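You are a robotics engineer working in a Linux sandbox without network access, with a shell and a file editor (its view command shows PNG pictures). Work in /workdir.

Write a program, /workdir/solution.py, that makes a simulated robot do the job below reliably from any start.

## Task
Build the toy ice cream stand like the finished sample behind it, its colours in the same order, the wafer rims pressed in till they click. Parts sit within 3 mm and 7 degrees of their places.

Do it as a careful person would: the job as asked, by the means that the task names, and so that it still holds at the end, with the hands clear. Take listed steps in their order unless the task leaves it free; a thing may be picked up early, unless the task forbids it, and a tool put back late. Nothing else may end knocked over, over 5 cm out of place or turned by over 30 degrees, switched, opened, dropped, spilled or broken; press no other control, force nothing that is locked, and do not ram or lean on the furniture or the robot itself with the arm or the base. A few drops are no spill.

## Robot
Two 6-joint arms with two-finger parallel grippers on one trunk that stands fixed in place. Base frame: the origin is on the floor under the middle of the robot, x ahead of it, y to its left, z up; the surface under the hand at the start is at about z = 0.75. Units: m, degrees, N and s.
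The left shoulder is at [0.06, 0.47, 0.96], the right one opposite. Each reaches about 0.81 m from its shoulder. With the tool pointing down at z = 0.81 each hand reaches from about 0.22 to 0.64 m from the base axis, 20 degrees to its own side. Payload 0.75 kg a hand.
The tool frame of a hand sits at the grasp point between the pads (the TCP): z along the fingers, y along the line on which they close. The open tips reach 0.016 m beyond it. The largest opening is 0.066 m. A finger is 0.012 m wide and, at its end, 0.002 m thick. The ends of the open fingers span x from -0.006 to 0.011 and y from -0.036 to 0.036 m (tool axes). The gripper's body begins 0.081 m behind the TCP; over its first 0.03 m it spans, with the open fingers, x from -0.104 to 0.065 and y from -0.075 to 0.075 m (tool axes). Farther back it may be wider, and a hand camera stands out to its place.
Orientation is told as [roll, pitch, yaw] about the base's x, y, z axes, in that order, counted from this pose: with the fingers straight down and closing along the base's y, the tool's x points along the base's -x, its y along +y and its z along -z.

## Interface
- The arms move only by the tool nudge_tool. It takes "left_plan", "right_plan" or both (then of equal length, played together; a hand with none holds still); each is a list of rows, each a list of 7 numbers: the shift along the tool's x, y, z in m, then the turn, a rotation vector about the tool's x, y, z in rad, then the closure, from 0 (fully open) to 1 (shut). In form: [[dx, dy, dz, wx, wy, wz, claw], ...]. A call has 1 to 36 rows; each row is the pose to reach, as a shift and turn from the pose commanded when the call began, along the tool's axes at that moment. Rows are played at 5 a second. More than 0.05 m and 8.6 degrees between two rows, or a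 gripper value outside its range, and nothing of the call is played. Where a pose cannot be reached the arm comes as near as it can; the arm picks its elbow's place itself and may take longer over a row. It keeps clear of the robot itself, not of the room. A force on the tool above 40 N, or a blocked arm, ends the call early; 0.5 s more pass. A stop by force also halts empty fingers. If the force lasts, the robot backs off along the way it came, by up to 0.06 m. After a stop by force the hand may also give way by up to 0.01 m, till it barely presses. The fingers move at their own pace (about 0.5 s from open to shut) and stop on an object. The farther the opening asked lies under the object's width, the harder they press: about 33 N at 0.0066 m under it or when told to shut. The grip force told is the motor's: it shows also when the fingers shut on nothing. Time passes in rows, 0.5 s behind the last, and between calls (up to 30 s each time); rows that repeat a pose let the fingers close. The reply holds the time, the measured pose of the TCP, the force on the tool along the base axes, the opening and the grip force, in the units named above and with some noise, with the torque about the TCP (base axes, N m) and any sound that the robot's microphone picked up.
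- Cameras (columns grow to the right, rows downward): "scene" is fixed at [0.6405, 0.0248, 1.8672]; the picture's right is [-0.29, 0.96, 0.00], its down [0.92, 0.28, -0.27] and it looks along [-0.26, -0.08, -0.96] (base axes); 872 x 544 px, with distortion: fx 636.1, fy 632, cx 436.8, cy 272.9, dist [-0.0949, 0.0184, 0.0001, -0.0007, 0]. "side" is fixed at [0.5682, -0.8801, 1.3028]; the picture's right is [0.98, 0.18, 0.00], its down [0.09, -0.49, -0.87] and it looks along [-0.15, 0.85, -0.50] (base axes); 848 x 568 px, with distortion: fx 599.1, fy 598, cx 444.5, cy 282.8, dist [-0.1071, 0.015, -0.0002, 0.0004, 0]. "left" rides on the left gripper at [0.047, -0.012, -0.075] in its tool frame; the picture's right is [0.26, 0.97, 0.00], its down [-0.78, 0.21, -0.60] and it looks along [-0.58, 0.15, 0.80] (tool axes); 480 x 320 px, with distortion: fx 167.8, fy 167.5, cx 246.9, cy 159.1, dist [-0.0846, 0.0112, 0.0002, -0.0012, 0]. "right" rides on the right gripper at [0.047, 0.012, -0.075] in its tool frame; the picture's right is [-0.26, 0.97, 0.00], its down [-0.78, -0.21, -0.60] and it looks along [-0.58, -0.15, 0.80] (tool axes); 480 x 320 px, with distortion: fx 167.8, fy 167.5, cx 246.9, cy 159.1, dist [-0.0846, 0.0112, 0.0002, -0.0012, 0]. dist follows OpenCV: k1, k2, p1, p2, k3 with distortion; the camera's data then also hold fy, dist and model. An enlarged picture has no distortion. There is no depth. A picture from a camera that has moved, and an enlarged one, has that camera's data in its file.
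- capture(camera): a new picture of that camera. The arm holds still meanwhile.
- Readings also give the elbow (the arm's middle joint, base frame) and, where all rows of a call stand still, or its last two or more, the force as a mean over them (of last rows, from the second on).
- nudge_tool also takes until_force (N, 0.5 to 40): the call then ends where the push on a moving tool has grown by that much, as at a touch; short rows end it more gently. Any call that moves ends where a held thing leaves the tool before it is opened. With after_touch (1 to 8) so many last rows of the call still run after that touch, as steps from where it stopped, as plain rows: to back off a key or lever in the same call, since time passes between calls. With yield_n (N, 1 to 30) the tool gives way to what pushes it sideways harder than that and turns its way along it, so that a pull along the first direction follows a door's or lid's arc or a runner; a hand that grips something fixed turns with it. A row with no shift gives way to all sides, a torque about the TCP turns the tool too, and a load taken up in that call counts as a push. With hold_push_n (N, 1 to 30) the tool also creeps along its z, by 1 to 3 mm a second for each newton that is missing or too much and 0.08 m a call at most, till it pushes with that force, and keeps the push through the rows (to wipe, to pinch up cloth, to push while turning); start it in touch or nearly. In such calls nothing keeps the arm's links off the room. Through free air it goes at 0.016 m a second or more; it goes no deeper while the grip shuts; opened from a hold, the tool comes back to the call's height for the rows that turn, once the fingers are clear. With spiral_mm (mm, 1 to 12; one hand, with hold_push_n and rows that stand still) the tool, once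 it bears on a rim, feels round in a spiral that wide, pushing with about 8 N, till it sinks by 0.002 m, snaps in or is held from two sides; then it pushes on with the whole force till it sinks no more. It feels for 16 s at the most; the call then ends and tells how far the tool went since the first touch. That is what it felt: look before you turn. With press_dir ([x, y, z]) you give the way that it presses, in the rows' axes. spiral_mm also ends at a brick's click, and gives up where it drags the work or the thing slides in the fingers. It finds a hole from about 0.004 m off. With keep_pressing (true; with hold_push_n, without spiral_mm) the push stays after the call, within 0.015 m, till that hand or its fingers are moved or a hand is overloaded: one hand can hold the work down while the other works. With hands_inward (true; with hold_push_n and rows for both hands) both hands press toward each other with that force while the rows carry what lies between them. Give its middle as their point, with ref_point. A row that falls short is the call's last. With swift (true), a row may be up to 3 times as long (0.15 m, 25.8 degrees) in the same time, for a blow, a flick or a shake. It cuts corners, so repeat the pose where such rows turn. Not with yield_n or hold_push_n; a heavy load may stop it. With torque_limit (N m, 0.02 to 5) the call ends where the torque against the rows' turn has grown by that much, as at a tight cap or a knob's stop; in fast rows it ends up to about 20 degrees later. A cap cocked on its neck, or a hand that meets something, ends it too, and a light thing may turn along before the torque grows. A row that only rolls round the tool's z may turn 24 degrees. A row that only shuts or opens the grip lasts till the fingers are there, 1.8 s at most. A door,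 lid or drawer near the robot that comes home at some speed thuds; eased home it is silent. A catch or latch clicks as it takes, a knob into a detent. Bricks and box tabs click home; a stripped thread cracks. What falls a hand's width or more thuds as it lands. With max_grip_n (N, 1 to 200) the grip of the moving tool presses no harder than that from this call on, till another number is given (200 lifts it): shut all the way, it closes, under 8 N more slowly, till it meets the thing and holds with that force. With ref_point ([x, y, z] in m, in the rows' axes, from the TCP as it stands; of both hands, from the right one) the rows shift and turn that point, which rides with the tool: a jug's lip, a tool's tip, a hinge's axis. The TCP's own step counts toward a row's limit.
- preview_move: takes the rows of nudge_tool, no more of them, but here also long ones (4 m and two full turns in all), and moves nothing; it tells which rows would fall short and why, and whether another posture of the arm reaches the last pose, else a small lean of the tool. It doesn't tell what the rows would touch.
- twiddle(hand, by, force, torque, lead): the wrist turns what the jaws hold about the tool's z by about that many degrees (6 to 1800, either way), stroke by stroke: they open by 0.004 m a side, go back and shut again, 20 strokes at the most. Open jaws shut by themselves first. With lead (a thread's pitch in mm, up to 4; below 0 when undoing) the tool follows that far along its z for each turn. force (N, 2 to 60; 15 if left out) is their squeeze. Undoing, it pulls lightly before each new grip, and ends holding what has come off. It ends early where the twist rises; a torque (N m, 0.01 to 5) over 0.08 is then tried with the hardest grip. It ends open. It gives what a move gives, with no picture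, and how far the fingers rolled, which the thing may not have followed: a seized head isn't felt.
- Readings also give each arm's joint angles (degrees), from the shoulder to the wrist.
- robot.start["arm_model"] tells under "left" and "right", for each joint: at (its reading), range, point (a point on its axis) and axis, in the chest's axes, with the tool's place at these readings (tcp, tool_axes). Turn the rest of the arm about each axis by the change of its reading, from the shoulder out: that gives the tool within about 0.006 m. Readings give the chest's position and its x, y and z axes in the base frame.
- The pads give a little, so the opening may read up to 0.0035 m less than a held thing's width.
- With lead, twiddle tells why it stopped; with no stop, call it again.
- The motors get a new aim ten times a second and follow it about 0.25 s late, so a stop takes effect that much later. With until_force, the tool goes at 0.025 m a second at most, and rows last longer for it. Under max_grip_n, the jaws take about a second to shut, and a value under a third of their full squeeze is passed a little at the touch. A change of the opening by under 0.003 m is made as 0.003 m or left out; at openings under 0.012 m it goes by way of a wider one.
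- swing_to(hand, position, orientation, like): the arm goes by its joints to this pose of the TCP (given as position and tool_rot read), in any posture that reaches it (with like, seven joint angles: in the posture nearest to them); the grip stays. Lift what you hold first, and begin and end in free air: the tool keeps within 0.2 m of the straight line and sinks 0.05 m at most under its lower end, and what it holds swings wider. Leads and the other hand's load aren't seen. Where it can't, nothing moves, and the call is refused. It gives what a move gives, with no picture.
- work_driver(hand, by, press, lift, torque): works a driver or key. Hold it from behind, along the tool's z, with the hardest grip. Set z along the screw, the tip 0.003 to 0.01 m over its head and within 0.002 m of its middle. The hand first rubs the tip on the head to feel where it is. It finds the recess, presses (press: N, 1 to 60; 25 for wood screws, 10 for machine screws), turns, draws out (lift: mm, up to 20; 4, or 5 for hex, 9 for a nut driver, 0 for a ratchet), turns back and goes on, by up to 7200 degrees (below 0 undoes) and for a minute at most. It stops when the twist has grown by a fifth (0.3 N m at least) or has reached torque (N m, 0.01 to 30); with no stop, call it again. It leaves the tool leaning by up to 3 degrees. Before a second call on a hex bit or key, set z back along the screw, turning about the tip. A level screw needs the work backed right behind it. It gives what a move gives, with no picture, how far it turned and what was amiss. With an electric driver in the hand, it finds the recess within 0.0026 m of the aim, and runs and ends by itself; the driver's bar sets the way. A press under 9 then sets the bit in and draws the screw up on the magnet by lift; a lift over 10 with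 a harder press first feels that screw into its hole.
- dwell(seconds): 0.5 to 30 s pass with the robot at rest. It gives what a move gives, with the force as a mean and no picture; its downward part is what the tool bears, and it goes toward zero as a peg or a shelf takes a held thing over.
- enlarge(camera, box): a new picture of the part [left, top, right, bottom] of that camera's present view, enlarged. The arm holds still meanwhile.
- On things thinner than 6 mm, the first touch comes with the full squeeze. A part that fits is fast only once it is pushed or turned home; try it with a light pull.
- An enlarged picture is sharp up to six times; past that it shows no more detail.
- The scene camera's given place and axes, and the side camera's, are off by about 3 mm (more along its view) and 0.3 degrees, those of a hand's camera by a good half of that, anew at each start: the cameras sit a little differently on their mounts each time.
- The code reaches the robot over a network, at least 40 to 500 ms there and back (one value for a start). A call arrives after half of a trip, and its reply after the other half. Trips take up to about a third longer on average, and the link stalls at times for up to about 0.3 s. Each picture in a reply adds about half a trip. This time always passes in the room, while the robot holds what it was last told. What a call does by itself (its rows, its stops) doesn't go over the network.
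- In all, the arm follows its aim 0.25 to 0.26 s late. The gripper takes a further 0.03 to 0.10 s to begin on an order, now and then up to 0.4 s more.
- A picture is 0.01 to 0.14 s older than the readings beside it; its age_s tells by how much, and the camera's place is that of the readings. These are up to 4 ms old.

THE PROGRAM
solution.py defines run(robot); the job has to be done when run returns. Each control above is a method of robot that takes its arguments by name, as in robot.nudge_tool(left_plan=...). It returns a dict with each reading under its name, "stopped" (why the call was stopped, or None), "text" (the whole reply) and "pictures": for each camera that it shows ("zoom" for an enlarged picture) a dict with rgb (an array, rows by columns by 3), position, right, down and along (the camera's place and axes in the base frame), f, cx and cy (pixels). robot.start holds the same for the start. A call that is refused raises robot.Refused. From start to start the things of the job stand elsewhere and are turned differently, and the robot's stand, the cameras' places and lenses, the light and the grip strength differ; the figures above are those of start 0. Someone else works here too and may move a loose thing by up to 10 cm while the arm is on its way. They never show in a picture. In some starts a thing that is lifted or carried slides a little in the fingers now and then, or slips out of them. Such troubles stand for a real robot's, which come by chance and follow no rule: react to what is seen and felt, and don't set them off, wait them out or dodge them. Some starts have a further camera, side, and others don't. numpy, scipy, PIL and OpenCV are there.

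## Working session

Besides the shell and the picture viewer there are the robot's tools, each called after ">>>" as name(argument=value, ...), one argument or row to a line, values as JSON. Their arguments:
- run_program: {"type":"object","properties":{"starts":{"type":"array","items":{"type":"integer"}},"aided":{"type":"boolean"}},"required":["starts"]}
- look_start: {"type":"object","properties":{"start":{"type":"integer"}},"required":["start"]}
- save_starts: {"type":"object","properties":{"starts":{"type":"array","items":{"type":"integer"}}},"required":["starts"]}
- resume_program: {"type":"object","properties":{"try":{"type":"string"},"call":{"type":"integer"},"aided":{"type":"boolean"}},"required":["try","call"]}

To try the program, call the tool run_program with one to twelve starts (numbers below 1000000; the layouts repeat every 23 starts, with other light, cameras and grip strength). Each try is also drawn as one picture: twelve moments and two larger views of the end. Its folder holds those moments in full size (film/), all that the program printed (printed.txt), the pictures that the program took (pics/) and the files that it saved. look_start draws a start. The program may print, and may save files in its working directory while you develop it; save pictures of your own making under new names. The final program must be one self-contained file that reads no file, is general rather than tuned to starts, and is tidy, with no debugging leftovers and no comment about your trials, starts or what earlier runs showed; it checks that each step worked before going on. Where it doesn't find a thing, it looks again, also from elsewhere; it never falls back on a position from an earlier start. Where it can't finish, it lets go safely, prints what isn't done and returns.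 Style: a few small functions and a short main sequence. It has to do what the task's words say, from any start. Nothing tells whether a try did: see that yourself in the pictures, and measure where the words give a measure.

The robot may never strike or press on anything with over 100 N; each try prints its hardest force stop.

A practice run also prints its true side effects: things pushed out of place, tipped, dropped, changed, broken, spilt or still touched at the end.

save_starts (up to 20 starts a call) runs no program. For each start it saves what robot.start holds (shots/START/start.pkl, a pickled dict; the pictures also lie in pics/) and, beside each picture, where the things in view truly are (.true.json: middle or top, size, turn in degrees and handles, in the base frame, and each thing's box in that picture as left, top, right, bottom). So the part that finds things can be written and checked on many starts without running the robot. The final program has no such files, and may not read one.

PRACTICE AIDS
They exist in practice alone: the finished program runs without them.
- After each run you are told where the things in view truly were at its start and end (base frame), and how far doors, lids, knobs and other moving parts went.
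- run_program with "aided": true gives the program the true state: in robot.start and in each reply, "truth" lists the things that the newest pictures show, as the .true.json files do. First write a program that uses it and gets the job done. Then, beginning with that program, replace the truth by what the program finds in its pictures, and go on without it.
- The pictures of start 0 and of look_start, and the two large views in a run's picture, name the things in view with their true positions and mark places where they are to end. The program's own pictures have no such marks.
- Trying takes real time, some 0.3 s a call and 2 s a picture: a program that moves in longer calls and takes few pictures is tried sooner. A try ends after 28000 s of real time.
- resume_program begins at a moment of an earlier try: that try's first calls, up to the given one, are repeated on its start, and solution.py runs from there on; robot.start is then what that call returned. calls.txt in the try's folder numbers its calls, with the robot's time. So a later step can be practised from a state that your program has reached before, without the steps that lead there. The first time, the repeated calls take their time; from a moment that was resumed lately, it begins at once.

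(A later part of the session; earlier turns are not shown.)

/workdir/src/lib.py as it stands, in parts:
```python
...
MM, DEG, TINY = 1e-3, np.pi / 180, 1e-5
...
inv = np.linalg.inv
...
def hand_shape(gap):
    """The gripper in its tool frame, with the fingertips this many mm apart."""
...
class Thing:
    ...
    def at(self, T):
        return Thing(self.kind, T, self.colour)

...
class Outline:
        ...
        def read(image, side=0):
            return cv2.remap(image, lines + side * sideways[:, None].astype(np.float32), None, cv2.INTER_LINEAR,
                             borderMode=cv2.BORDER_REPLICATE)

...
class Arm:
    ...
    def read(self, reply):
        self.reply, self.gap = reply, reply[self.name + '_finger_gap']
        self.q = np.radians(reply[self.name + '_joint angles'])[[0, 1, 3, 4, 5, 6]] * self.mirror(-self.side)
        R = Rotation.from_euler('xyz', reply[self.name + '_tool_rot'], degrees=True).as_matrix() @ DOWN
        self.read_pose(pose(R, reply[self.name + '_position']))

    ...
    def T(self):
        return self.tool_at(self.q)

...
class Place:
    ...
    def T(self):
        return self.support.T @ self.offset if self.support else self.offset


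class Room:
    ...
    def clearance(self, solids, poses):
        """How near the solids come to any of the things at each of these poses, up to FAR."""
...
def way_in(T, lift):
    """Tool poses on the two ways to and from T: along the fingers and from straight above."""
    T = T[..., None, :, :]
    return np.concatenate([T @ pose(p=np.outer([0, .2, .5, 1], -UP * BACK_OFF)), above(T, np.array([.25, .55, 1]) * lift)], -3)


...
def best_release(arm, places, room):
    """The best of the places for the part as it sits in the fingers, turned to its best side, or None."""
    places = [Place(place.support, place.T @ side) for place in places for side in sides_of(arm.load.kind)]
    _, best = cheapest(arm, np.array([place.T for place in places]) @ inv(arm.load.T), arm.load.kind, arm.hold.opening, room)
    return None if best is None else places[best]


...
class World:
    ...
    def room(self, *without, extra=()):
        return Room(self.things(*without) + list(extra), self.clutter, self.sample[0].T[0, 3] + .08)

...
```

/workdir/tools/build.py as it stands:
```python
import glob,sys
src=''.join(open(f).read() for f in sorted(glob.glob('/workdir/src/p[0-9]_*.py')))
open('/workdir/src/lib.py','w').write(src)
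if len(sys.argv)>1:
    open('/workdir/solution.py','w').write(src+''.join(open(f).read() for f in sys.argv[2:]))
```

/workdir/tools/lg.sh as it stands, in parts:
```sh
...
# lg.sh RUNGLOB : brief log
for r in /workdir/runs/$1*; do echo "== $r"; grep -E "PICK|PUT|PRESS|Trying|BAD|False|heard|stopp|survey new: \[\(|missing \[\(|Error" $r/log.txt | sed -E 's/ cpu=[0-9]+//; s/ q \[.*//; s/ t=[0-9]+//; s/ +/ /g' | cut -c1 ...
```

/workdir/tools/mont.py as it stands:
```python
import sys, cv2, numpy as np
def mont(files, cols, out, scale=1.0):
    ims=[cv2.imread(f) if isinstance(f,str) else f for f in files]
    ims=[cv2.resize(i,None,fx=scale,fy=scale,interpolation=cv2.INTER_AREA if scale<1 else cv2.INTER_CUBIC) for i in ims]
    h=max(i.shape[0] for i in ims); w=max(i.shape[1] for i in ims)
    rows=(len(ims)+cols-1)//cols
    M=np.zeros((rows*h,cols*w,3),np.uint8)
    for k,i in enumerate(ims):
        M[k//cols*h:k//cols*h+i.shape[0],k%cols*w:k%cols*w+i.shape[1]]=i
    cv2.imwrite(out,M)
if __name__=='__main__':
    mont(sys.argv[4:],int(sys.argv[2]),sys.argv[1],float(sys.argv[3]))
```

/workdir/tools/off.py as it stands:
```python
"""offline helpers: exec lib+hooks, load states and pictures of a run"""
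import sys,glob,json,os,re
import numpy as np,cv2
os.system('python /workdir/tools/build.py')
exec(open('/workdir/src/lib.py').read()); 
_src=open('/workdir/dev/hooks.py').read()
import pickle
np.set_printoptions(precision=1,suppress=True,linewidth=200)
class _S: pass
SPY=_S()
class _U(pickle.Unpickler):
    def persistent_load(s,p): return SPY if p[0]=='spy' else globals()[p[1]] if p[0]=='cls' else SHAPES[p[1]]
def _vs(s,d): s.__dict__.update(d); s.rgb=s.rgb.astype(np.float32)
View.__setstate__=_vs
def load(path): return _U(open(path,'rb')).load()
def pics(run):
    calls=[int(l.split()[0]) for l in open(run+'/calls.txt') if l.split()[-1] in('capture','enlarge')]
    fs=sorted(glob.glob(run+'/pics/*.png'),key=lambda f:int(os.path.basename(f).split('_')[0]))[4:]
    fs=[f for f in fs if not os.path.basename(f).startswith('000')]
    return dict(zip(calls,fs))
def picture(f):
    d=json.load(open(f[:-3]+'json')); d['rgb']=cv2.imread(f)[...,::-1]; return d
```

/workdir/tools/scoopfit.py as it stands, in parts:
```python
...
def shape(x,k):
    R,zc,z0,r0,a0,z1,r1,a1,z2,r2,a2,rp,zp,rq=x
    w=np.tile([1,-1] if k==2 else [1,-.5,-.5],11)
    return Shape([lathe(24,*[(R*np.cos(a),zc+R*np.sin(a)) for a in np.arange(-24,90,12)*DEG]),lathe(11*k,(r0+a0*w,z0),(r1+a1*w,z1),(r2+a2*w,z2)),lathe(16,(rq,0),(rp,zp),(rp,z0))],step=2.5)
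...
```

>>> run_program(
  starts=[7,8,11,20],
  aided=true,
)

```text
start 7: the program ran to its end; ended at 1666 s after 894 calls; force stops 0; side effects: none; picture: runs/030_start7/film.png
truly, at the start (base frame, m): stand base middle [0.457, 0.1, 0.758], turned -90.0 degrees; cone deck middle [0.303, 0.129, 0.755], turned -87.0 degrees; stand pillar middle [0.559, 0.224, 0.79], turned 106.0 degrees; stand pillar middle [0.55, -0.045, 0.79], turned 178.0 degrees; wafer cone middle [0.428, 0.174, 0.778], turned 11.0 degrees; ice cream scoop middle [0.355, -0.234, 0.776], turned 108.0 degrees; wafer cone middle [0.199, 0.181, 0.785], turned -46.0 degrees; ice cream scoop middle [0.335, -0.34, 0.776], turned -66.0 degrees; wafer cone middle [0.594, 0.045, 0.762], turned -145.0 degrees; ice cream scoop middle [0.38, -0.085, 0.776], turned -138.0 degrees; wafer rim middle [0.387, 0.496, 0.758], turned -57.0 degrees; wafer rim middle [0.335, 0.4, 0.758], turned -89.0 degrees; wafer rim middle [0.389, 0.29, 0.758], turned -90.0 degrees; wooden cone stand middle [0.487, 0.4, 0.783], turned -90.0 degrees; crocodile head middle [0.473, -0.55, 0.768], turned -85.0 degrees; crocodile back middle [0.377, -0.54, 0.768], turned -88.0 degrees
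truly, at the end (base frame, m): stand base middle [0.456, 0.098, 0.758], turned -91.0 degrees; cone deck middle [0.457, 0.098, 0.823], turned 90.0 degrees; stand pillar middle [0.457, 0.206, 0.794], turned -91.0 degrees; stand pillar middle [0.455, -0.01, 0.794], turned -151.0 degrees; wafer cone middle [0.456, 0.03, 0.811], turned -150.0 degrees; ice cream scoop middle [0.458, 0.166, 0.867], turned 65.0 degrees; wafer cone middle [0.457, 0.166, 0.811], turned -90.0 degrees; ice cream scoop middle [0.457, 0.099, 0.867], turned -97.0 degrees; wafer cone middle [0.457, 0.098, 0.811], turned -30.0 degrees; ice cream scoop middle [0.456, 0.03, 0.867], turned -87.0 degrees; wafer rim middle [0.456, 0.03, 0.846], turned -31.0 degrees; wafer rim middle [0.457, 0.166, 0.846], turned 29.0 degrees; wafer rim middle [0.457, 0.098, 0.846], turned 90.0 degrees; crocodile tail middle [0.274, -0.55, 0.77], turned -94.0 degrees; crocodile back middle [0.377, -0.54, 0.768], turned -88.0 degrees; wheel axle middle [0.257, -0.74, 0.772], turned -86.0 degrees
Trying again: the cone cannot be put in its place the way it is held
Trying again: the fingers did not get the cone
Trying again: the fingers did not get the cone
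Trying again: the fingers did not get the cone
Trying again: the fingers did not get the cone
Trying again: the fingers did not get the cone
Trying again: the fingers did not get the cone
The stand is built.
END calls 894 clock 1663.9 cpu 274

start 8: the program ran to its end; ended at 197 s after 91 calls; force stops 0; side effects: ice pillar is still touched; picture: runs/030_start8/film.png
truly, at the start (base frame, m): stand base middle [0.572, 0.17, 0.758], turned 86.0 degrees; cone deck middle [0.417, 0.135, 0.755], turned -80.0 degrees; stand pillar middle [0.261, 0.166, 0.79], turned 5.0 degrees; stand pillar middle [0.318, -0.127, 0.79], turned 16.0 degrees; wafer cone middle [0.608, 0.594, 0.762], turned 94.0 degrees; ice cream scoop middle [0.44, -0.067, 0.776], turned -162.0 degrees; wafer cone middle [0.402, 0.303, 0.762], turned 47.0 degrees; ice cream scoop middle [0.643, -0.105, 0.776], turned 4.0 degrees; wafer cone middle [0.333, 0.221, 0.762], turned -177.0 degrees; ice cream scoop middle [0.634, -0.261, 0.776], turned 38.0 degrees; wafer rim middle [0.314, 0.467, 0.758], turned -99.0 degrees; wafer rim middle [0.41, 0.48, 0.758], turned -68.0 degrees; wafer rim middle [0.341, 0.371, 0.758], turned -45.0 degrees; wooden cone stand middle [0.537, 0.45, 0.783], turned -90.0 degrees; peg board middle [0.537, -0.15, 0.759], turned -90.0 degrees; approved sample middle [0.752, 0.15, 0.846], turned -90.0 degrees
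truly, at the end (base frame, m): stand base middle [0.572, 0.17, 0.758], turned 86.0 degrees; cone deck middle [0.417, 0.135, 0.755], turned -80.0 degrees; stand pillar middle [0.261, 0.166, 0.79], turned 5.0 degrees; stand pillar middle [0.564, 0.061, 0.806], turned 28.0 degrees; wafer cone middle [0.608, 0.594, 0.762], turned 94.0 degrees; ice cream scoop middle [0.44, -0.067, 0.776], turned -162.0 degrees; wafer cone middle [0.402, 0.303, 0.762], turned 47.0 degrees; ice cream scoop middle [0.643, -0.105, 0.776], turned 4.0 degrees; wafer cone middle [0.333, 0.221, 0.762], turned -177.0 degrees; ice cream scoop middle [0.634, -0.261, 0.776], turned 38.0 degrees; wafer rim middle [0.314, 0.467, 0.758], turned -99.0 degrees; wafer rim middle [0.41, 0.48, 0.758], turned -68.0 degrees; wafer rim middle [0.341, 0.371, 0.758], turned -45.0 degrees; approved sample middle [0.752, 0.15, 0.846], turned -90.0 degrees; peg board middle [0.537, -0.15, 0.759], turned -90.0 degrees; wheel axle middle [0.307, -0.69, 0.772], turned -86.0 degrees
Trying again: out of reach
Trying again: out of reach
Trying again: out of reach
Trying again: out of reach
Trying again: out of reach
Trying again: out of reach
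Cut short: out of reach
Not done: pillar 1, pillar 3, deck 2, cone 1, cone 2, cone 3, rim 1, rim 2, rim 3, scoop 1, scoop 2, scoop 3, click of rim 1, click of rim 2, click of
END calls 91 clock 196.9 cpu 56

start 11: the program ran to its end; ended at 1021 s after 584 calls; force stops 0; side effects: none; picture: runs/030_start11/film.png
truly, at the start (base frame, m): stand base middle [0.558, -0.029, 0.758], turned -98.0 degrees; cone deck middle [0.428, -0.056, 0.755], turned -84.0 degrees; stand pillar middle [0.662, -0.128, 0.79], turned 158.0 degrees; stand pillar middle [0.291, -0.213, 0.79], turned 77.0 degrees; wafer cone middle [0.309, 0.231, 0.771], turned 51.0 degrees; ice cream scoop middle [0.653, -0.443, 0.776], turned -54.0 degrees; wafer cone middle [0.629, 0.217, 0.762], turned 135.0 degrees; ice cream scoop middle [0.436, -0.359, 0.776], turned -26.0 degrees; wafer cone middle [0.641, 0.03, 0.77], turned -89.0 degrees; ice cream scoop middle [0.509, -0.245, 0.776], turned 43.0 degrees; wafer rim middle [0.503, 0.404, 0.758], turned 35.0 degrees; wafer rim middle [0.362, 0.244, 0.758], turned -91.0 degrees; wafer rim middle [0.586, 0.231, 0.758], turned -86.0 degrees; peg board middle [0.587, -0.3, 0.759], turned -90.0 degrees
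truly, at the end (base frame, m): stand base middle [0.558, -0.029, 0.758], turned -98.0 degrees; cone deck middle [0.559, -0.03, 0.823], turned -98.0 degrees; stand pillar middle [0.544, -0.136, 0.794], turned -158.0 degrees; stand pillar middle [0.573, 0.078, 0.794], turned 142.0 degrees; wafer cone middle [0.568, 0.038, 0.811], turned -38.0 degrees; ice cream scoop middle [0.568, 0.038, 0.867], turned -104.0 degrees; wafer cone middle [0.55, -0.097, 0.811], turned 82.0 degrees; ice cream scoop middle [0.559, -0.03, 0.867], turned 61.0 degrees; wafer cone middle [0.559, -0.03, 0.811], turned -38.0 degrees; ice cream scoop middle [0.55, -0.097, 0.867], turned 68.0 degrees; wafer rim middle [0.559, -0.03, 0.846], turned 78.0 degrees; wafer rim middle [0.55, -0.097, 0.846], turned 22.0 degrees; wafer rim middle [0.568, 0.038, 0.846], turned -158.0 degrees; crocodile tail middle [0.374, -0.65, 0.77], turned -94.0 degrees; crocodile back middle [0.477, -0.64, 0.768], turned -88.0 degrees; wheel axle middle [0.357, -0.84, 0.772], turned -86.0 degrees
The stand is built.
END calls 584 clock 1019.5 cpu 134

start 20: the program ran to its end; ended at 1022 s after 609 calls; force stops 0; side effects: none; picture: runs/030_start20/film.png
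truly, at the start (base frame, m): stand base middle [0.588, 0.083, 0.758], turned -113.0 degrees; cone deck middle [0.396, 0.037, 0.755], turned -91.0 degrees; stand pillar middle [0.253, -0.049, 0.79], turned 67.0 degrees; stand pillar middle [0.444, -0.175, 0.79], turned 113.0 degrees; wafer cone middle [0.521, 0.133, 0.762], turned 73.0 degrees; ice cream scoop middle [0.701, -0.226, 0.776], turned 9.0 degrees; wafer cone middle [0.35, 0.121, 0.768], turned 115.0 degrees; ice cream scoop middle [0.416, -0.249, 0.776], turned 81.0 degrees; wafer cone middle [0.418, 0.373, 0.771], turned 1.0 degrees; ice cream scoop middle [0.711, -0.323, 0.776], turned 119.0 degrees; wafer rim middle [0.421, 0.425, 0.758], turned -65.0 degrees; wafer rim middle [0.298, 0.255, 0.758], turned -63.0 degrees; wafer rim middle [0.391, 0.273, 0.758], turned -83.0 degrees; peg board middle [0.537, -0.25, 0.759], turned -90.0 degrees; approved sample middle [0.752, 0.05, 0.846], turned -90.0 degrees
truly, at the end (base frame, m): stand base middle [0.586, 0.082, 0.758], turned -113.0 degrees; cone deck middle [0.587, 0.081, 0.823], turned -113.0 degrees; stand pillar middle [0.628, 0.181, 0.794], turned 127.0 degrees; stand pillar middle [0.544, -0.018, 0.794], turned -113.0 degrees; wafer cone middle [0.56, 0.019, 0.811], turned -113.0 degrees; ice cream scoop middle [0.614, 0.144, 0.867], turned -144.0 degrees; wafer cone middle [0.587, 0.081, 0.811], turned 127.0 degrees; ice cream scoop middle [0.587, 0.081, 0.867], turned -76.0 degrees; wafer cone middle [0.613, 0.144, 0.811], turned -173.0 degrees; ice cream scoop middle [0.561, 0.019, 0.867], turned 136.0 degrees; wafer rim middle [0.613, 0.144, 0.846], turned -53.0 degrees; wafer rim middle [0.56, 0.019, 0.846], turned 67.0 degrees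; wafer rim middle [0.587, 0.081, 0.846], turned -53.0 degrees; crocodile tail middle [0.324, -0.6, 0.77], turned -94.0 degrees; crocodile back middle [0.427, -0.59, 0.768], turned -88.0 degrees; wheel axle middle [0.307, -0.79, 0.772], turned -86.0 degrees
Trying again: the pillar is not where it was
The stand is built.
END calls 609 clock 1020.1 cpu 129
```

```bash
cd /workdir; tail -32 runs/030_start8/log.txt | cut -c1-200; grep -h -A3 LABEL runs/030_*/log.txt | cut -c1-250; grep -h shows runs/030_*/log.txt | sort -k2,2 -k3,3n | awk '{if($2!=p){printf "\n%s:",$2;p=$2;n=0} if(n++<8)printf " %s",$3}'
```

```text
Trying again: out of reach
Trying again: out of reach
Trying again: out of reach
Trying again: out of reach
Trying again: out of reach
Trying again: out of reach
Trying again: out of reach
Trying again: out of reach
Trying again: out of reach
Trying again: out of reach
Trying again: out of reach
Trying again: out of reach
Trying again: out of reach
Trying again: out of reach
Trying again: out of reach
Trying again: out of reach
Trying again: out of reach
Trying again: out of reach
Trying again: out of reach
Trying again: out of reach
Trying again: out of reach
Trying again: out of reach
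Trying again: out of reach
Trying again: out of reach
Trying again: out of reach
Trying again: out of reach
Trying again: out of reach
Trying again: out of reach
Trying again: out of reach
Trying again: out of reach
Cut short: out of reach
Not done: pillar 1, pillar 3, deck 2, cone 1, cone 2, cone 3, rim 1, rim 2, rim 3, scoop 1, scoop 2, scoop 3, click of rim 1, click of rim 2, click of rim 3
LABEL [-7 -6 -6 -6 -6 -7 -7 -6 -7 -7 -5 -6 -6 -6 -5 -6  1  8 13  9 12  0 -1  7 14 14 18 17  8 16 14 10 18 11 -2 -7 -7 -7 -7 -6 -8 -8 -8 -7 -7 -7 -9 -8 -7 -7 -8] [69 70 70 72 65 68 68 70 73 67 70 70 73 75 72 71 59 52 52 54 43 68 57 54 47 49 47 47 54 4
FLAVOURS {-1: 'pink', 0: 'green', 1: 'purple'}
      shows rim 0.96
      shows cone 0.90
--
LABEL [ 7  9  8  9  9  9  9  9  7  8  9  9  9 10  9  9 13 27 29 27 28 13 14 22 30 27 33 33 25 28 34 24 34 33 12  9  7  9  6  9  7  9  8  9  7  7  9 10  9  9 10] [79 77 82 85 77 81 78 82 75 83 79 77 79 76 79 79 69 50 53 53 48 71 66 57 49 52 42 51 52 5
FLAVOURS {-1: 'pink', 0: 'green', 1: 'purple'}
      shows rim 0.96
      shows cone 0.91
--
LABEL [-1 -1 -1  0 -1 -2 -3 -3 -2 -3 -3 -2 -2 -3 -3  0  8 13 14 13  7  2  6 14 14 20 22 16 12 21 13 18 23  8 -2 -4 -4 -2 -3 -3 -4 -3 -5 -4 -4 -3 -4 -4 -4 -4 -4] [109 110 111 106 113 111 108 102 104 105  95 104  98 105  98  93  74  69  70  68  74  88 
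  97 100]
FLAVOURS {-1: 'pink', 0: 'green', 1: 'purple'}
      shows rim 0.96

cone: 0.88 0.89 0.89 0.89 0.89 0.90 0.90 0.90
deck: 0.80 0.80 0.81 0.81 0.81 0.81 0.81 0.81
pillar: 0.93 0.95 0.95 0.95 0.96 0.97 0.97 0.97
rim: 0.95 0.95 0.95 0.95 0.96 0.96 0.96 0.96
scoop: 0.90 0.92 0.93 0.93 0.93 0.94 0.94 0.95
```

```bash
cd /workdir && grep -E "PICK|PUT|Trying|refit cone|in_hand|survey new: \[\(" runs/030_start7/log.txt | sed -E 's/ cpu=[0-9]+//; s/ t=[0-9]+//; s/ +/ /g' | cut -c1-170 | awk '/PICK/{p=($0~/cone/)} p' | head -90
```

```text
#86 PICK cone brown [428.8 175.3 777.2] tilt 72 left usual [ 0 69 30 0 10 70] w 54.0 tool 2 q [-36.1 31.5 97.6 -2.3 47.9 43.7]
 #90 refit cone [ 0.2 0.2 -1.4][ 0.1 -0.3 -0.1] share 0.53 ERR[-0.2 0.1 -2.1] -0.5 -
 #92 refit cone [-0.1 -0.1 0.7][ 0.3 0.2 -0.1] share 0.77 ERR[-0.3 -0. -1.3] -0.9 -
 #97 in_hand gap 49.9/54.0 [-0. 0.6 -1.5][-0.7 0.8 0.5] share 0.94 ERR[ 0.6 -0.2 -0.6] -0.1 -
#97 PUT None [610. 368.3 750.8]
 #102 in_hand gap 49.7/54.0 [ 0. -0. -0.1][ 0.1 0.1 -0. ] share 0.94 ERR[ 1. -1.4 -1.1] -0.3 -
 #109 in_hand gap 49.9/54.0 [ 0.1 0. -0.1][-0.1 0.1 0. ] share 0.94 ERR[ 0.4 -0.6 -0.4] -0.2 -
 #115 refit cone [-1.8 0.6 0. ][ 0.4 -1.9 0.6] share 0.73 ERR[-0.1 -0.1 -0.1] -0.6 -
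#209 PICK cone brown [199.8 182.4 785.2] tilt 180 left usual [ 0 45 30 0 7 -140] w 41.6 tool 40 q [-50.7 36.7 102.9 -23.7 74.6 -22.1]
 #214 refit cone [ 0.1 1.3 -2.5][-0.8 0.1 -0.1] share 0.97 ERR[-0.5 1. -2.1] -0.9 -
 #216 refit cone [-0.1 0.2 -0.4][-0.1 -0.1 0.1] share 0.89 ERR[-0.5 1.1 -2.6] -0.9 - !!
 #221 in_hand gap 36.2/41.6 [-3. 0.1 -4.6][-0.5 0.6 0.3] share 0.97 FAR ERR[ 0.6 1.4 -0.5] 0.0 -
#221 PUT None [290. 67.7 790.9]
 #223 in_hand gap 35.8/41.6 [ 0. 0. -0.9][ 0.1 -0.2 -0.7] share 0.99 ERR[-0.3 0.1 0.2] 0.1 -
 #226 in_hand gap 35.6/41.6 [-0.6 -0.1 0.7][ 0.3 -0.2 0.3] share 0.90 ERR[ 0.5 0.6 -0.2] 0.5 -
 #233 refit cone [0. 0. 0.][ 0. 0. -0.] share 0.32 FAR BAD ERR[ 0.5 11.6 19.8] 32.5 - !!
 #239 survey new: [('cone', [289.0, 90.0, 761.0], 72)] missing []
#239 PICK cone brown [595.3 46.4 760.8] tilt 71 left usual [ 0 45 30 0 7 -110] w 41.6 tool 39 q [-35.4 61. 53.1 -23.7 29.3 34.8]
 #245 refit cone [-0.3 0.1 0.7][-0.2 0.3 -0.1] share 0.56 ERR[-0.4 0.1 -0.4] -0.5 -
 #247 refit cone [-0. 0. 0.1][-0.3 0.4 -0.2] share 0.59 ERR[-0.5 0.1 -0.2] -0.5 -
Trying again: the fingers did not get the cone
#256 PICK cone brown [595. 46.5 761.6] tilt 71 left usual [ 0 45 30 0 7 -110] w 41.6 tool 39 q [-35.1 61.1 52.7 -25.1 30.2 35.8]
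 #262 refit cone [ 6.5 -5.7 -0.6][ 0.3 -0.4 2.7] share 0.72 FAR ERR[ 0.2 0.3 -0.8] -0.5 -
 #265 refit cone [0.2 0.3 1.1][-0.5 1. -0.6] share 0.91 ERR[0.3 0.5 0.1] -0.3 -
Trying again: the fingers did not get the cone
 #278 survey new: [('cone', [606.0, 38.0, 762.0], 71)] missing []
#278 PICK cone brown [606. 38.2 762.2] tilt 71 left usual [ 0 45 30 0 7 -110] w 41.6 tool 39 q [-35.9 64.2 46.1 -18.5 31.9 27.2]
 #285 refit cone [ 0.5 0.1 -1. ][-0.3 0.4 -0.2] share 0.86 ERR[-0.1 -0.1 -0.6] -0.5 -
 #287 refit cone [0. 0.1 0.6][-0.4 0.6 -0.4] share 0.88 ERR[-0.1 -0. -0.1] -0.4 -
Trying again: the fingers did not get the cone
#296 PICK cone brown [606.4 38.3 761.7] tilt 72 left usual [ 0 45 30 0 7 -110] w 41.6 tool 38 q [-35.5 64.8 45. -20.6 33.2 28.8]
 #301 refit cone [-0.7 -1.5 2.4][ 3. 0.2 -0.9] share 0.80 ERR[-1.1 1.6 0.8] 2.1 -
 #303 refit cone [ 1.3 -1.4 -2.8][-2.9 -0.3 -0.8] share 0.49 ERR[-0.3 0.5 -0.4] -0.5 -
Trying again: the fingers did not get the cone
 #316 survey new: [('cone', [606.0, 30.0, 762.0], 71)] missing []
#316 PICK cone brown [605.8 30. 761.6] tilt 71 left usual [ 0 45 30 0 7 -110] w 41.6 tool 39 q [-36. 66.4 41.9 -20.2 34.7 30.4]
 #322 refit cone [ 0.1 0.1 -0.6][-0.9 1.2 -0.5] share 0.73 ERR[-0.6 -0.2 -0.7] -0.6 -
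 #324 refit cone [0.3 0.3 0.9][ 0.3 -0. -0.2] share 0.84 ERR[-0.4 0. 0. ] -0.4 -
Trying again: the fingers did not get the cone
#334 PICK cone brown [606.1 30.4 761.9] tilt 72 left usual [ 0 45 30 0 7 -110] w 41.6 tool 38 q [-35.5 67.1 40.4 -22.2 36.5 31.9]
 #341 refit cone [ 0.5 -0.6 -0.5][ 0.3 -0.6 0.2] share 0.82 ERR[ 0.1 0.5 -0.5] -0.4 -
 #344 refit cone [0. 0.1 0.3][-0.5 0.7 -0.3] share 0.78 ERR[ 0.1 0.5 -0.2] -0.4 -
Trying again: the fingers did not get the cone
 #357 survey new: [('cone', [607.0, 25.0, 762.0], 72)] missing []
#357 PICK cone brown [607. 25. 761.8] tilt 72 left IMPROV [ 0. 42. 29.7 -1. 9.9 -115.2] w 39.0 tool 44 q [-35.6 65.2 47.4 -30.6 27.3 40.7]
 #363 refit cone [ 0.1 0.1 -0.3][-0.9 1.3 -0.5] share 0.74 ERR[-0.4 -0.3 -0.3] -0.5 -
 #365 refit cone [0.3 0.3 0.6][ 0.2 0.1 -0.3] share 0.69 ERR[-0.3 -0.1 0.2] -0.3 -
 #370 in_hand gap 32.9/39.0 [-5. -0.6 0.9][-0.2 -0.2 -0.5] share 1.00 ERR[ 0.7 -0.5 0.8] -0.3 -
#370 PUT None [290. 268.3 750.8]
Trying again: the cone cannot be put in its place the way it is held
 #380 survey new: [('cone', [604.0, 27.0, 762.0], 72)] missing []
#380 PICK cone brown [603.7 27.3 762.3] tilt 72 left usual [ 0 45 30 0 7 -110] w 41.6 tool 38 q [-36.1 66.6 41.2 -21.3 35.6 32.3]
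 #385 refit cone [ 0.5 0. -1.5][-0.3 0.4 -0.2] share 0.76 ERR[-0.3 -0.1 -1. ] -0.5 -
 #389 refit cone [0.1 0.2 0.8][-0.5 0.9 -0.5] share 0.74 ERR[-0.3 0.1 -0.2] -0.4 -
Trying again: the fingers did not get the cone
 #406 survey new: [('cone', [606.0, 25.0, 762.0], 72)] missing []
#406 PICK cone brown [606.2 25.2 761.6] tilt 72 left IMPROV [ 0. 37.4 30. -1.7 7.8 -111.3] w 35.5 tool 40 q [-35.7 65.3 45.3 -24.9 32.3 35.9]
 #413 refit cone [-0.1 0.1 0.2][-0.8 1.3 -0.5] share 0.84 ERR[-0.3 -0. -0.1] -0.5 -
 #416 refit cone [0.4 0.2 0.3][ 0. 0.2 -0.3] share 0.81 ERR[-0.1 0.1 0.1] -0.4 -
Trying again: the fingers did not get the cone
#425 PICK cone brown [606.4 25.5 761.9] tilt 72 left usual [ 0 45 30 0 7 -120] w 41.6 tool 48 q [-34.2 64.3 51.1 -47.4 25.1 58.9]
 #433 refit cone [-1.7 -4.1 4.3][3.8 0.3 2.9] share 0.77 ERR[-2.3 4.2 2.5] 3.0 - !!
 #435 refit cone [ 1.5 -2.6 -1.8][-1.7 0.7 -0.9] share 0.81 ERR[-1.1 1.6 1.3] 1.9 -
Trying again: the fingers did not get the cone
#444 PICK cone brown [607.4 18.9 763.1] tilt 74 left usual [ 0 45 30 0 7 -120] w 41.6 tool 46 q [-35.4 65.6 46.9 -36.3 26.5 46.2]
 #450 refit cone [ 1.8 -7.5 -3.1][-1.7 -1.9 -2.9] share 0.70 FAR ERR[ 0. -0.5 -0.4] -0.5 -
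 #452 refit cone [0.2 0.3 0.8][-0.3 0.9 -0.5] share 0.76 ERR[ 0.1 -0.3 0.3] -0.3 -
Trying again: the fingers did not get the cone
#461 PICK cone brown [607.6 11. 762.1] tilt 72 left IMPROV [ 0. 38.9 -27.6 -5.4 6.2 -113.4] w 36.5 tool 42 q [-37. 66.6 43.2 -23.4 30.3 31.6]
 #469 refit cone [-0.4 -2.1 -0.5][-0.2 0. -2.1] share 0.62 ERR[-0.3 0. -0.1] -0.5 -
 #472 refit cone [0.1 0.1 0.2][-0. 0.2 -0.2] share 0.70 ERR[-0.3 0.1 0.1] -0.4 -
Trying again: the fingers did not get the cone
 #487 survey new: [('cone', [605.0, -3.0, 762.0], 72)] missing []
#487 PICK cone brown [604.5 -2.8 761.8] tilt 72 right IMPROV [ 0. 68. 13.8 -10.6 2. -66.4] w 49.5 tool 38 q [37.3 64.6 43.4 6. 35. 63.9]
 #493 refit cone [0.1 0.1 0.1][-0.1 0.1 -0. ] share 0.90 ERR[ 0.1 -0.1 0.1] -0.4 -
 #495 refit cone [-0. 0. 0.1][-0.1 0. -0. ] share 0.80 ERR[ 0.1 -0.1 0.3] -0.5 -
Trying again: the fingers did not get the cone
 #507 survey new: [('cone', [604.0, -13.0, 762.0], 72)] missing []
#507 PICK cone brown [603.9 -12.8 761.5] tilt 72 right IMPROV [ 0. 69. -7.1 -6.9 6.2 51.9] w 49.2 tool 32 q [ 37.1 63.6 43.6 6.2 41.8 -68.8]
 #513 refit cone [ 0.1 0.1 -0.4][-0. 0.1 0. ] share 0.98 ERR[-0.4 -0. -0.7] -0.5 -
 #515 refit cone [-0.1 0. 0.4][-0.1 0.4 -0.1] share 0.98 ERR[-0.5 -0. -0.3] -0.5 -
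 #520 in_hand gap 44.1/49.2 [1.2 0.1 0.8][-2.3 -0.4 2.6] share 0.82 ERR[1. 0.6 0.4] 1.9 -
#520 PUT None [ 426.7 -275.4 750.8]
 #523 in_hand gap 44.1/49.2 [-0.1 0.1 0.2][-0.3 -0.6 -0.1] share 0.98 ERR[0.5 1.4 0.7] -0.3 -
 #528 in_hand gap 42.5/49.2 [-5.7 3.1 0.9][ 3.6 -19.4 3.6] share 0.49 FAR ERR[ -3.2 9.6 -11.5] -20.4 - !!
 #532 in_hand gap 42.3/49.2 [-0.9 0.8 -0. ][-0.1 0.7 1.2] share 0.49 ERR[ 0.3 15.1 -8.6] -7.1 - !!
 #536 in_hand gap 42.1/49.2 [ 0. -0. -0.2][-0.9 -1.8 0.5] share 0.45 ERR[ 0.5 15.8 -9.5] -8.9 - !!
 #542 refit cone [ 0. -0. -0.][ 0. -0. -0.] share 0.19 FAR BAD ERR[ 0.5 23.8 3.5] 1.1 - !!
 #548 survey new: [('cone', [449.0, -323.0, 765.0], 74)] missing []
#548 PICK cone brown [ 448.6 -322.7 764.9] tilt 74 right usual [ 0 69 30 0 10 -40] w 54.0 tool 34 q [10.5 52.7 67.4 15.1 90. 26. ]
```

```bash
cd /workdir && cat tools/dm.py | head -20; python tools/dm.py 030_start7 3 0.66 0523_hand 0528_hand 0532_hand 0247_refit 0370_hand 0226_hand; sed -n '/#520 PUT/,/#548 PICK/p' runs/030_start7/log.txt | cut -c1-170 | head -30; grep -v "Trying again: out" runs/030_start8/log.txt | tail -16 | cut -c1-200
```

```text
import sys,glob,cv2; sys.path[:0]=['/workdir/tools']
from mont import mont
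# dm.py RUNDIR cols scale pattern...
d=glob.glob('/workdir/runs/'+sys.argv[1]+'*')[0]
fs=[f for p in sys.argv[4:] for f in sorted(glob.glob(d+'/**/d'+p+'*.jpg',recursive=True))]
print([f.split('/')[-1][1:-4] for f in fs]); mont(fs,int(sys.argv[2]),'/workdir/v/a.png',float(sys.argv[3]))
['0523_hand_cone', '0528_hand_cone', '0532_hand_cone', '0247_refit_cone', '0370_hand_cone', '0226_hand_cone']
#520 PUT None [ 426.7 -275.4  750.8]
   #523 in_hand gap 44.1/49.2 [-0.1  0.1  0.2][-0.3 -0.6 -0.1] share 0.98  ERR[0.5 1.4 0.7] -0.3 -
   #523 lower q [ 17.1  47.3  61.9   6.5 101.7 -98.6] tool 32
      #524 at [-0.1  1.7 25.3][ 0.3 -0.2  0.2] F [1.7 0.8 1. ]
      #525 at [-1.4  0.4 26.4][0.2 0.1 0.2] F [-7.1 -3.   1.6]
      #526 at [-0.9  0.2 26.2][0.1 0.1 0.1] F [-5.5 -0.8 -0.2]
      #527 at [ 3.  -9.6  6. ][-0.2 -0.1 -0.6] F [-1.  -5.5  9.9]
   #528 in_hand gap 42.5/49.2 [-5.7  3.1  0.9][  3.6 -19.4   3.6] share 0.49 FAR ERR[ -3.2   9.6 -11.5] -20.4 - !!
   sits_at False [ 2.7 -1.  15.8][ 14.5   4.  -13.8]
   #532 in_hand gap 42.3/49.2 [-0.9  0.8 -0. ][-0.1  0.7  1.2] share 0.49  ERR[ 0.3 15.1 -8.6] -7.1 - !!
   #532 lower q [  13.9   15.7  115.4   25.    31.8 -150.2] tool 24
      #533 at [-2.9 -0.  19.5][-0.1  0.3 -0.1] F [-2.2 -0.1  2.6]
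      #534 at [ 0.   0.3 20.5][-0.1 -0.2  0.2] F [-5.3 -1.4  1.7]
      #535 at [ 2.7 -2.   1.8][-0.1 -0.6 -0.4] F [-2.1 -3.5  8.8]
   #536 in_hand gap 42.1/49.2 [ 0.  -0.  -0.2][-0.9 -1.8  0.5] share 0.45  ERR[ 0.5 15.8 -9.5] -8.9 - !!
   sits_at True [ 0.1 -1.3  3.7][ 0.4  1.5 -0.1]
   #542 refit cone [ 0. -0. -0.][ 0. -0. -0.] share 0.19 FAR BAD ERR[ 0.5 23.8  3.5] 1.1 - !!
      shows deck 0.81
   #548 survey new: [('cone', [449.0, -323.0, 765.0], 74)] missing []
      TRUE base [0.456, 0.098, 0.758] -91.0 de(-1,-1,73;0,0) pi(-108,-1,44;1,0) pi(108,1,44;1,0)
#548 t=1032 cpu=224 PICK cone brown [ 448.6 -322.7  764.9] tilt 74 right usual [  0  69  30   0  10 -40] w 54.0 tool 34 q [10.5 52.7 67.4 15.1 90.  26. ]
   #552 refit cone [ 0.7 -1.  -3.2][-0.5 -0.1 -0.1] share 0.91   ERR[-0.3  0.   0. ] 1.5 -
   #554 refit cone [ 0.2 -0.3 -0.9][-0.3 -1.5  0.5] share 0.94   ERR[-0.3  0.  -0.1] 0.0 -
   #561 in_hand gap 50.2/54.0 [2.2 0.  0.6][-0.8 -0.4  0.8] share 1.00  ERR[-0.3 -0.2  0.1] 0.1 -
#561 PUT base [457.6  99.7 775.7]
   #565 in_hand gap 50.2/54.0 [-0.2 -0.1  0.8][-0.1  0.1 -0.2] share 0.84  ERR[ 1.4  1.  -0.8] 0.1 -0.6
   #565 refit deck [-0.9  0.2 -0. ][-0.  0. -0.] share 0.79   ERR[ 0.3 -0.3 -0.1] 0.0 0.3
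   #565 lower q [55.1 50.  47.   1.5 43.9 -8.5] tool 40
      #566 at [ 0.3 -1.3 19. ][-0.2  0.2  0. ] F [1.  2.  2.3]
      #567 at [-0.1 -2.2 17.2][-0.5  0.1 -0.1] F [ 3.7  4.2 -0.5]
   #70 refit pillar [-0.2 -0.   0.1][-0.  -0.  -0.4] share 0.92   ERR[-0.6  0.1  0.1] 0.0 -2.0
   #73 refit pillar [0.  0.  0.1][-0.  -0.  -0.4] share 0.90   ERR[-0.5  0.1  0.3] 0.0 -2.4
   #79 in_hand gap 22.9/23.8 [-1.  -0.2 -0.5][ 0.8 -0.5  0.4] share 0.97  ERR[ 0.6 -0.6  0.9] -0.8 -2.1
#79 PUT base [563.5  63.5 753.9]
   #85 in_hand gap 22.9/23.8 [ 0.1 -0.  -0.1][-0.1  0.1 -0.1] share 1.00  ERR[ 1.  -0.7  0.7] -0.8 -2.7
   #85 refit base [ 0.1 -0.3 -0. ][0.  0.  0.1] share 0.90   ERR[ 0.3  0.1 -0.1] 0.0 0.3
   #85 lower q [-40.5  51.3  55.1   7.3  46.8 -10.1] tool 29
      #86 at [-4.   2.7 10.4][11.2  6.2  0. ] F [ 3.7 -2.5 -0.4]
      #87 at [-2.8  1.9 17.6][10.4  5.3 -0.4] F [ 9.1 -9.6  1. ]
      #88 at [-4.1  6.2 16.6][11.2  5.5 -0.1] F [-6.7  7.2  0. ]
      #89 at [-0.2  1.4 20.8][10.3  5.  -0.1] F [ 2.3 -3.4  0.5]
      #90 at [-1.6  2.6 18.8][10.6  5.2 -0.1] F [ 5.8 -5.7 -1.1]
      #91 at [-3.9  5.3 13.1][11.   5.6 -0.1] F [ 2.6 -1.2  4.1]
      #91 at [-3.9  5.3 13.1][11.   5.6 -0.1] F [ 2.6 -1.2  4.1]
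Cut short: out of reach
Not done: pillar 1, pillar 3, deck 2, cone 1, cone 2, cone 3, rim 1, rim 2, rim 3, scoop 1, scoop 2, scoop 3, click of rim 1, click of rim 2, click of rim 3
```

View /workdir/v/a.png

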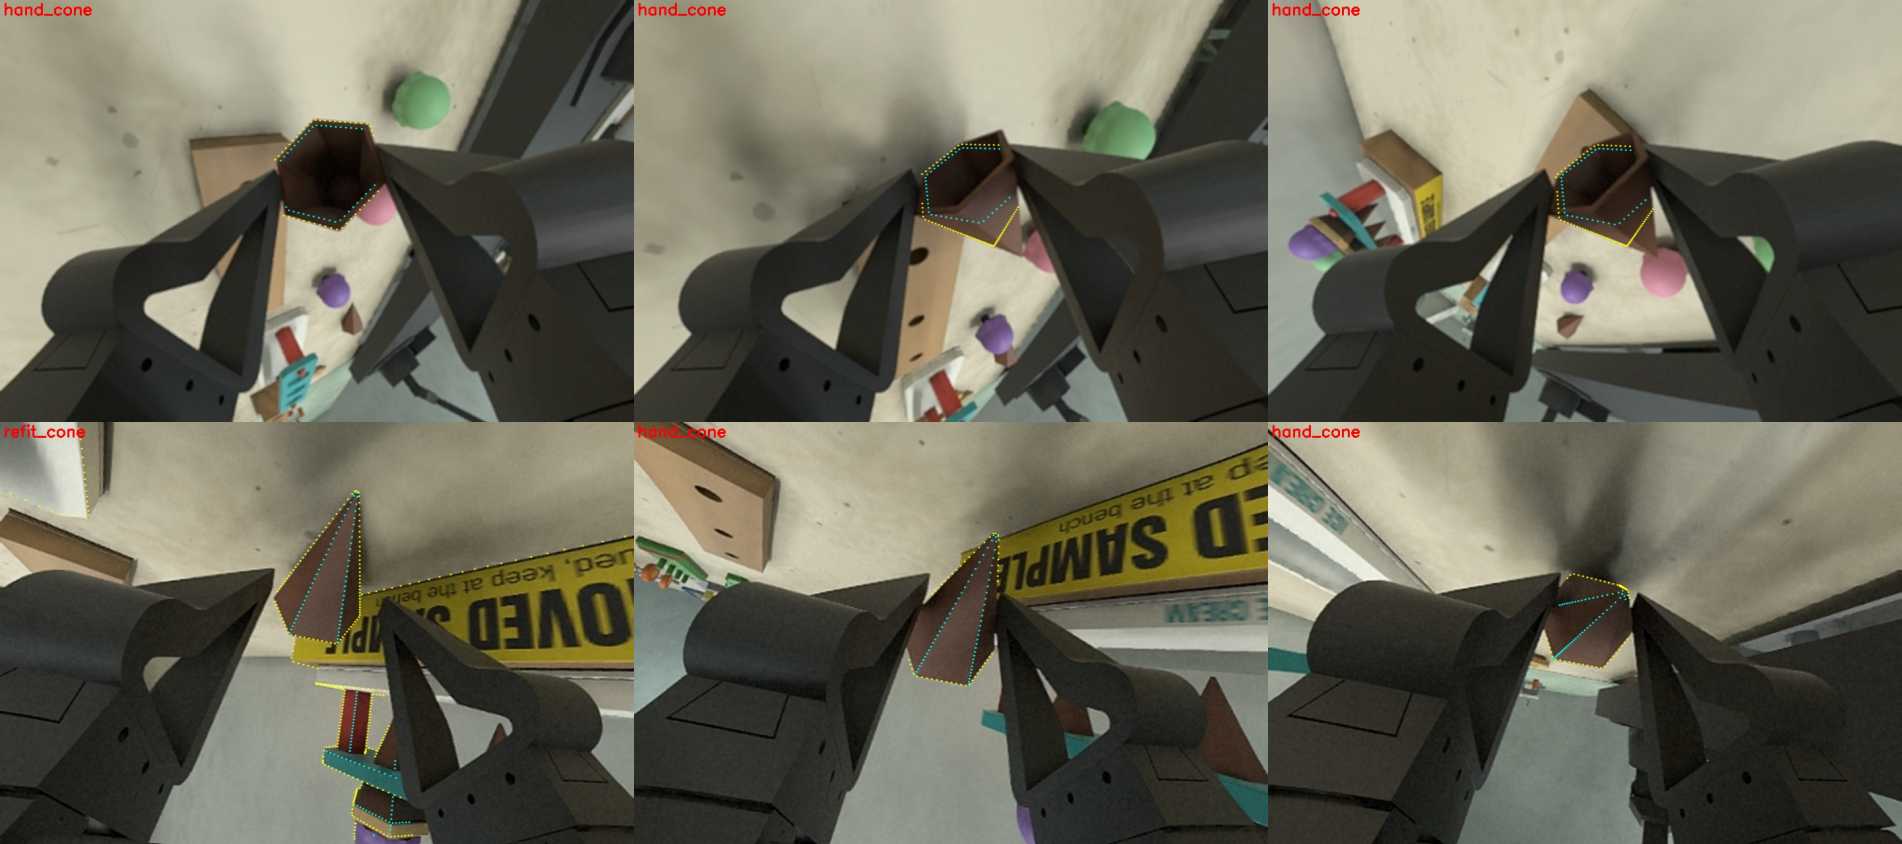

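```bash
cd /workdir && python - <<'E'
exec(open('/workdir/tools/off.py').read())
w,arm,place=load('runs/030_start7/put0520.pkl')
for t in w.loose: print(t.kind,t.middle*1000,np.arctan2(t.T[1,0],t.T[0,0])/DEG)
print(place.T[:3,3]*1000,place.T[:3,2],arm.load.at(place.T).middle*1000)
print(w.room().clearance(arm.load.shape.solids,place.T[None])*1000)
p=best_release(arm,[place],w.room()); print(p.T[:3,3]*1000,p.T[:3,2]); T=p.T@inv(arm.load.T); print(T[:3,3]*1000,T[:3,:3].round(2).tolist(), w.room().clearance(hand_shape(58),way_in(T,.06))*1000)
E
python tools/dm.py 030_start7 2 1 0507_survey 0548_survey
```

```text
board [497.6 401.6 759.5] 90.00605271873907
rack [488.  401.4 783. ] 90.0259584034807
scoop [ 356.4 -232.6  775.8] -5.851481401789288
scoop [ 336.4 -339.1  775.8] 16.02155304933234
scoop [381.8 -84.  775.8] 9.008394223915106
rim [388.4 496.8 758.5] 2.84408419393284
rim [336.3 401.5 758.5] 30.395577059415753
rim [389.9 291.7 758.5] 31.708141922438358
cone [604.1 400.3 761.9] -179.7460882015608
cone [289.3  90.5 760.7] 179.64557941670878
[ 426.7 -275.4  750.8] [ 0.7 -0.7  0.3] [ 450.  -298.7  761.7]
[30.]
[ 426.7 -275.4  750.8] [ 0.7 -0.7  0.3]
[ 478.  -317.1  783.7] [[0.34, -0.78, -0.52], [-0.92, -0.39, -0.02], [-0.19, 0.49, -0.85]] [30. 30. 30. 30. 30. 30. 30.]
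['0507_survey', '0548_survey']
```

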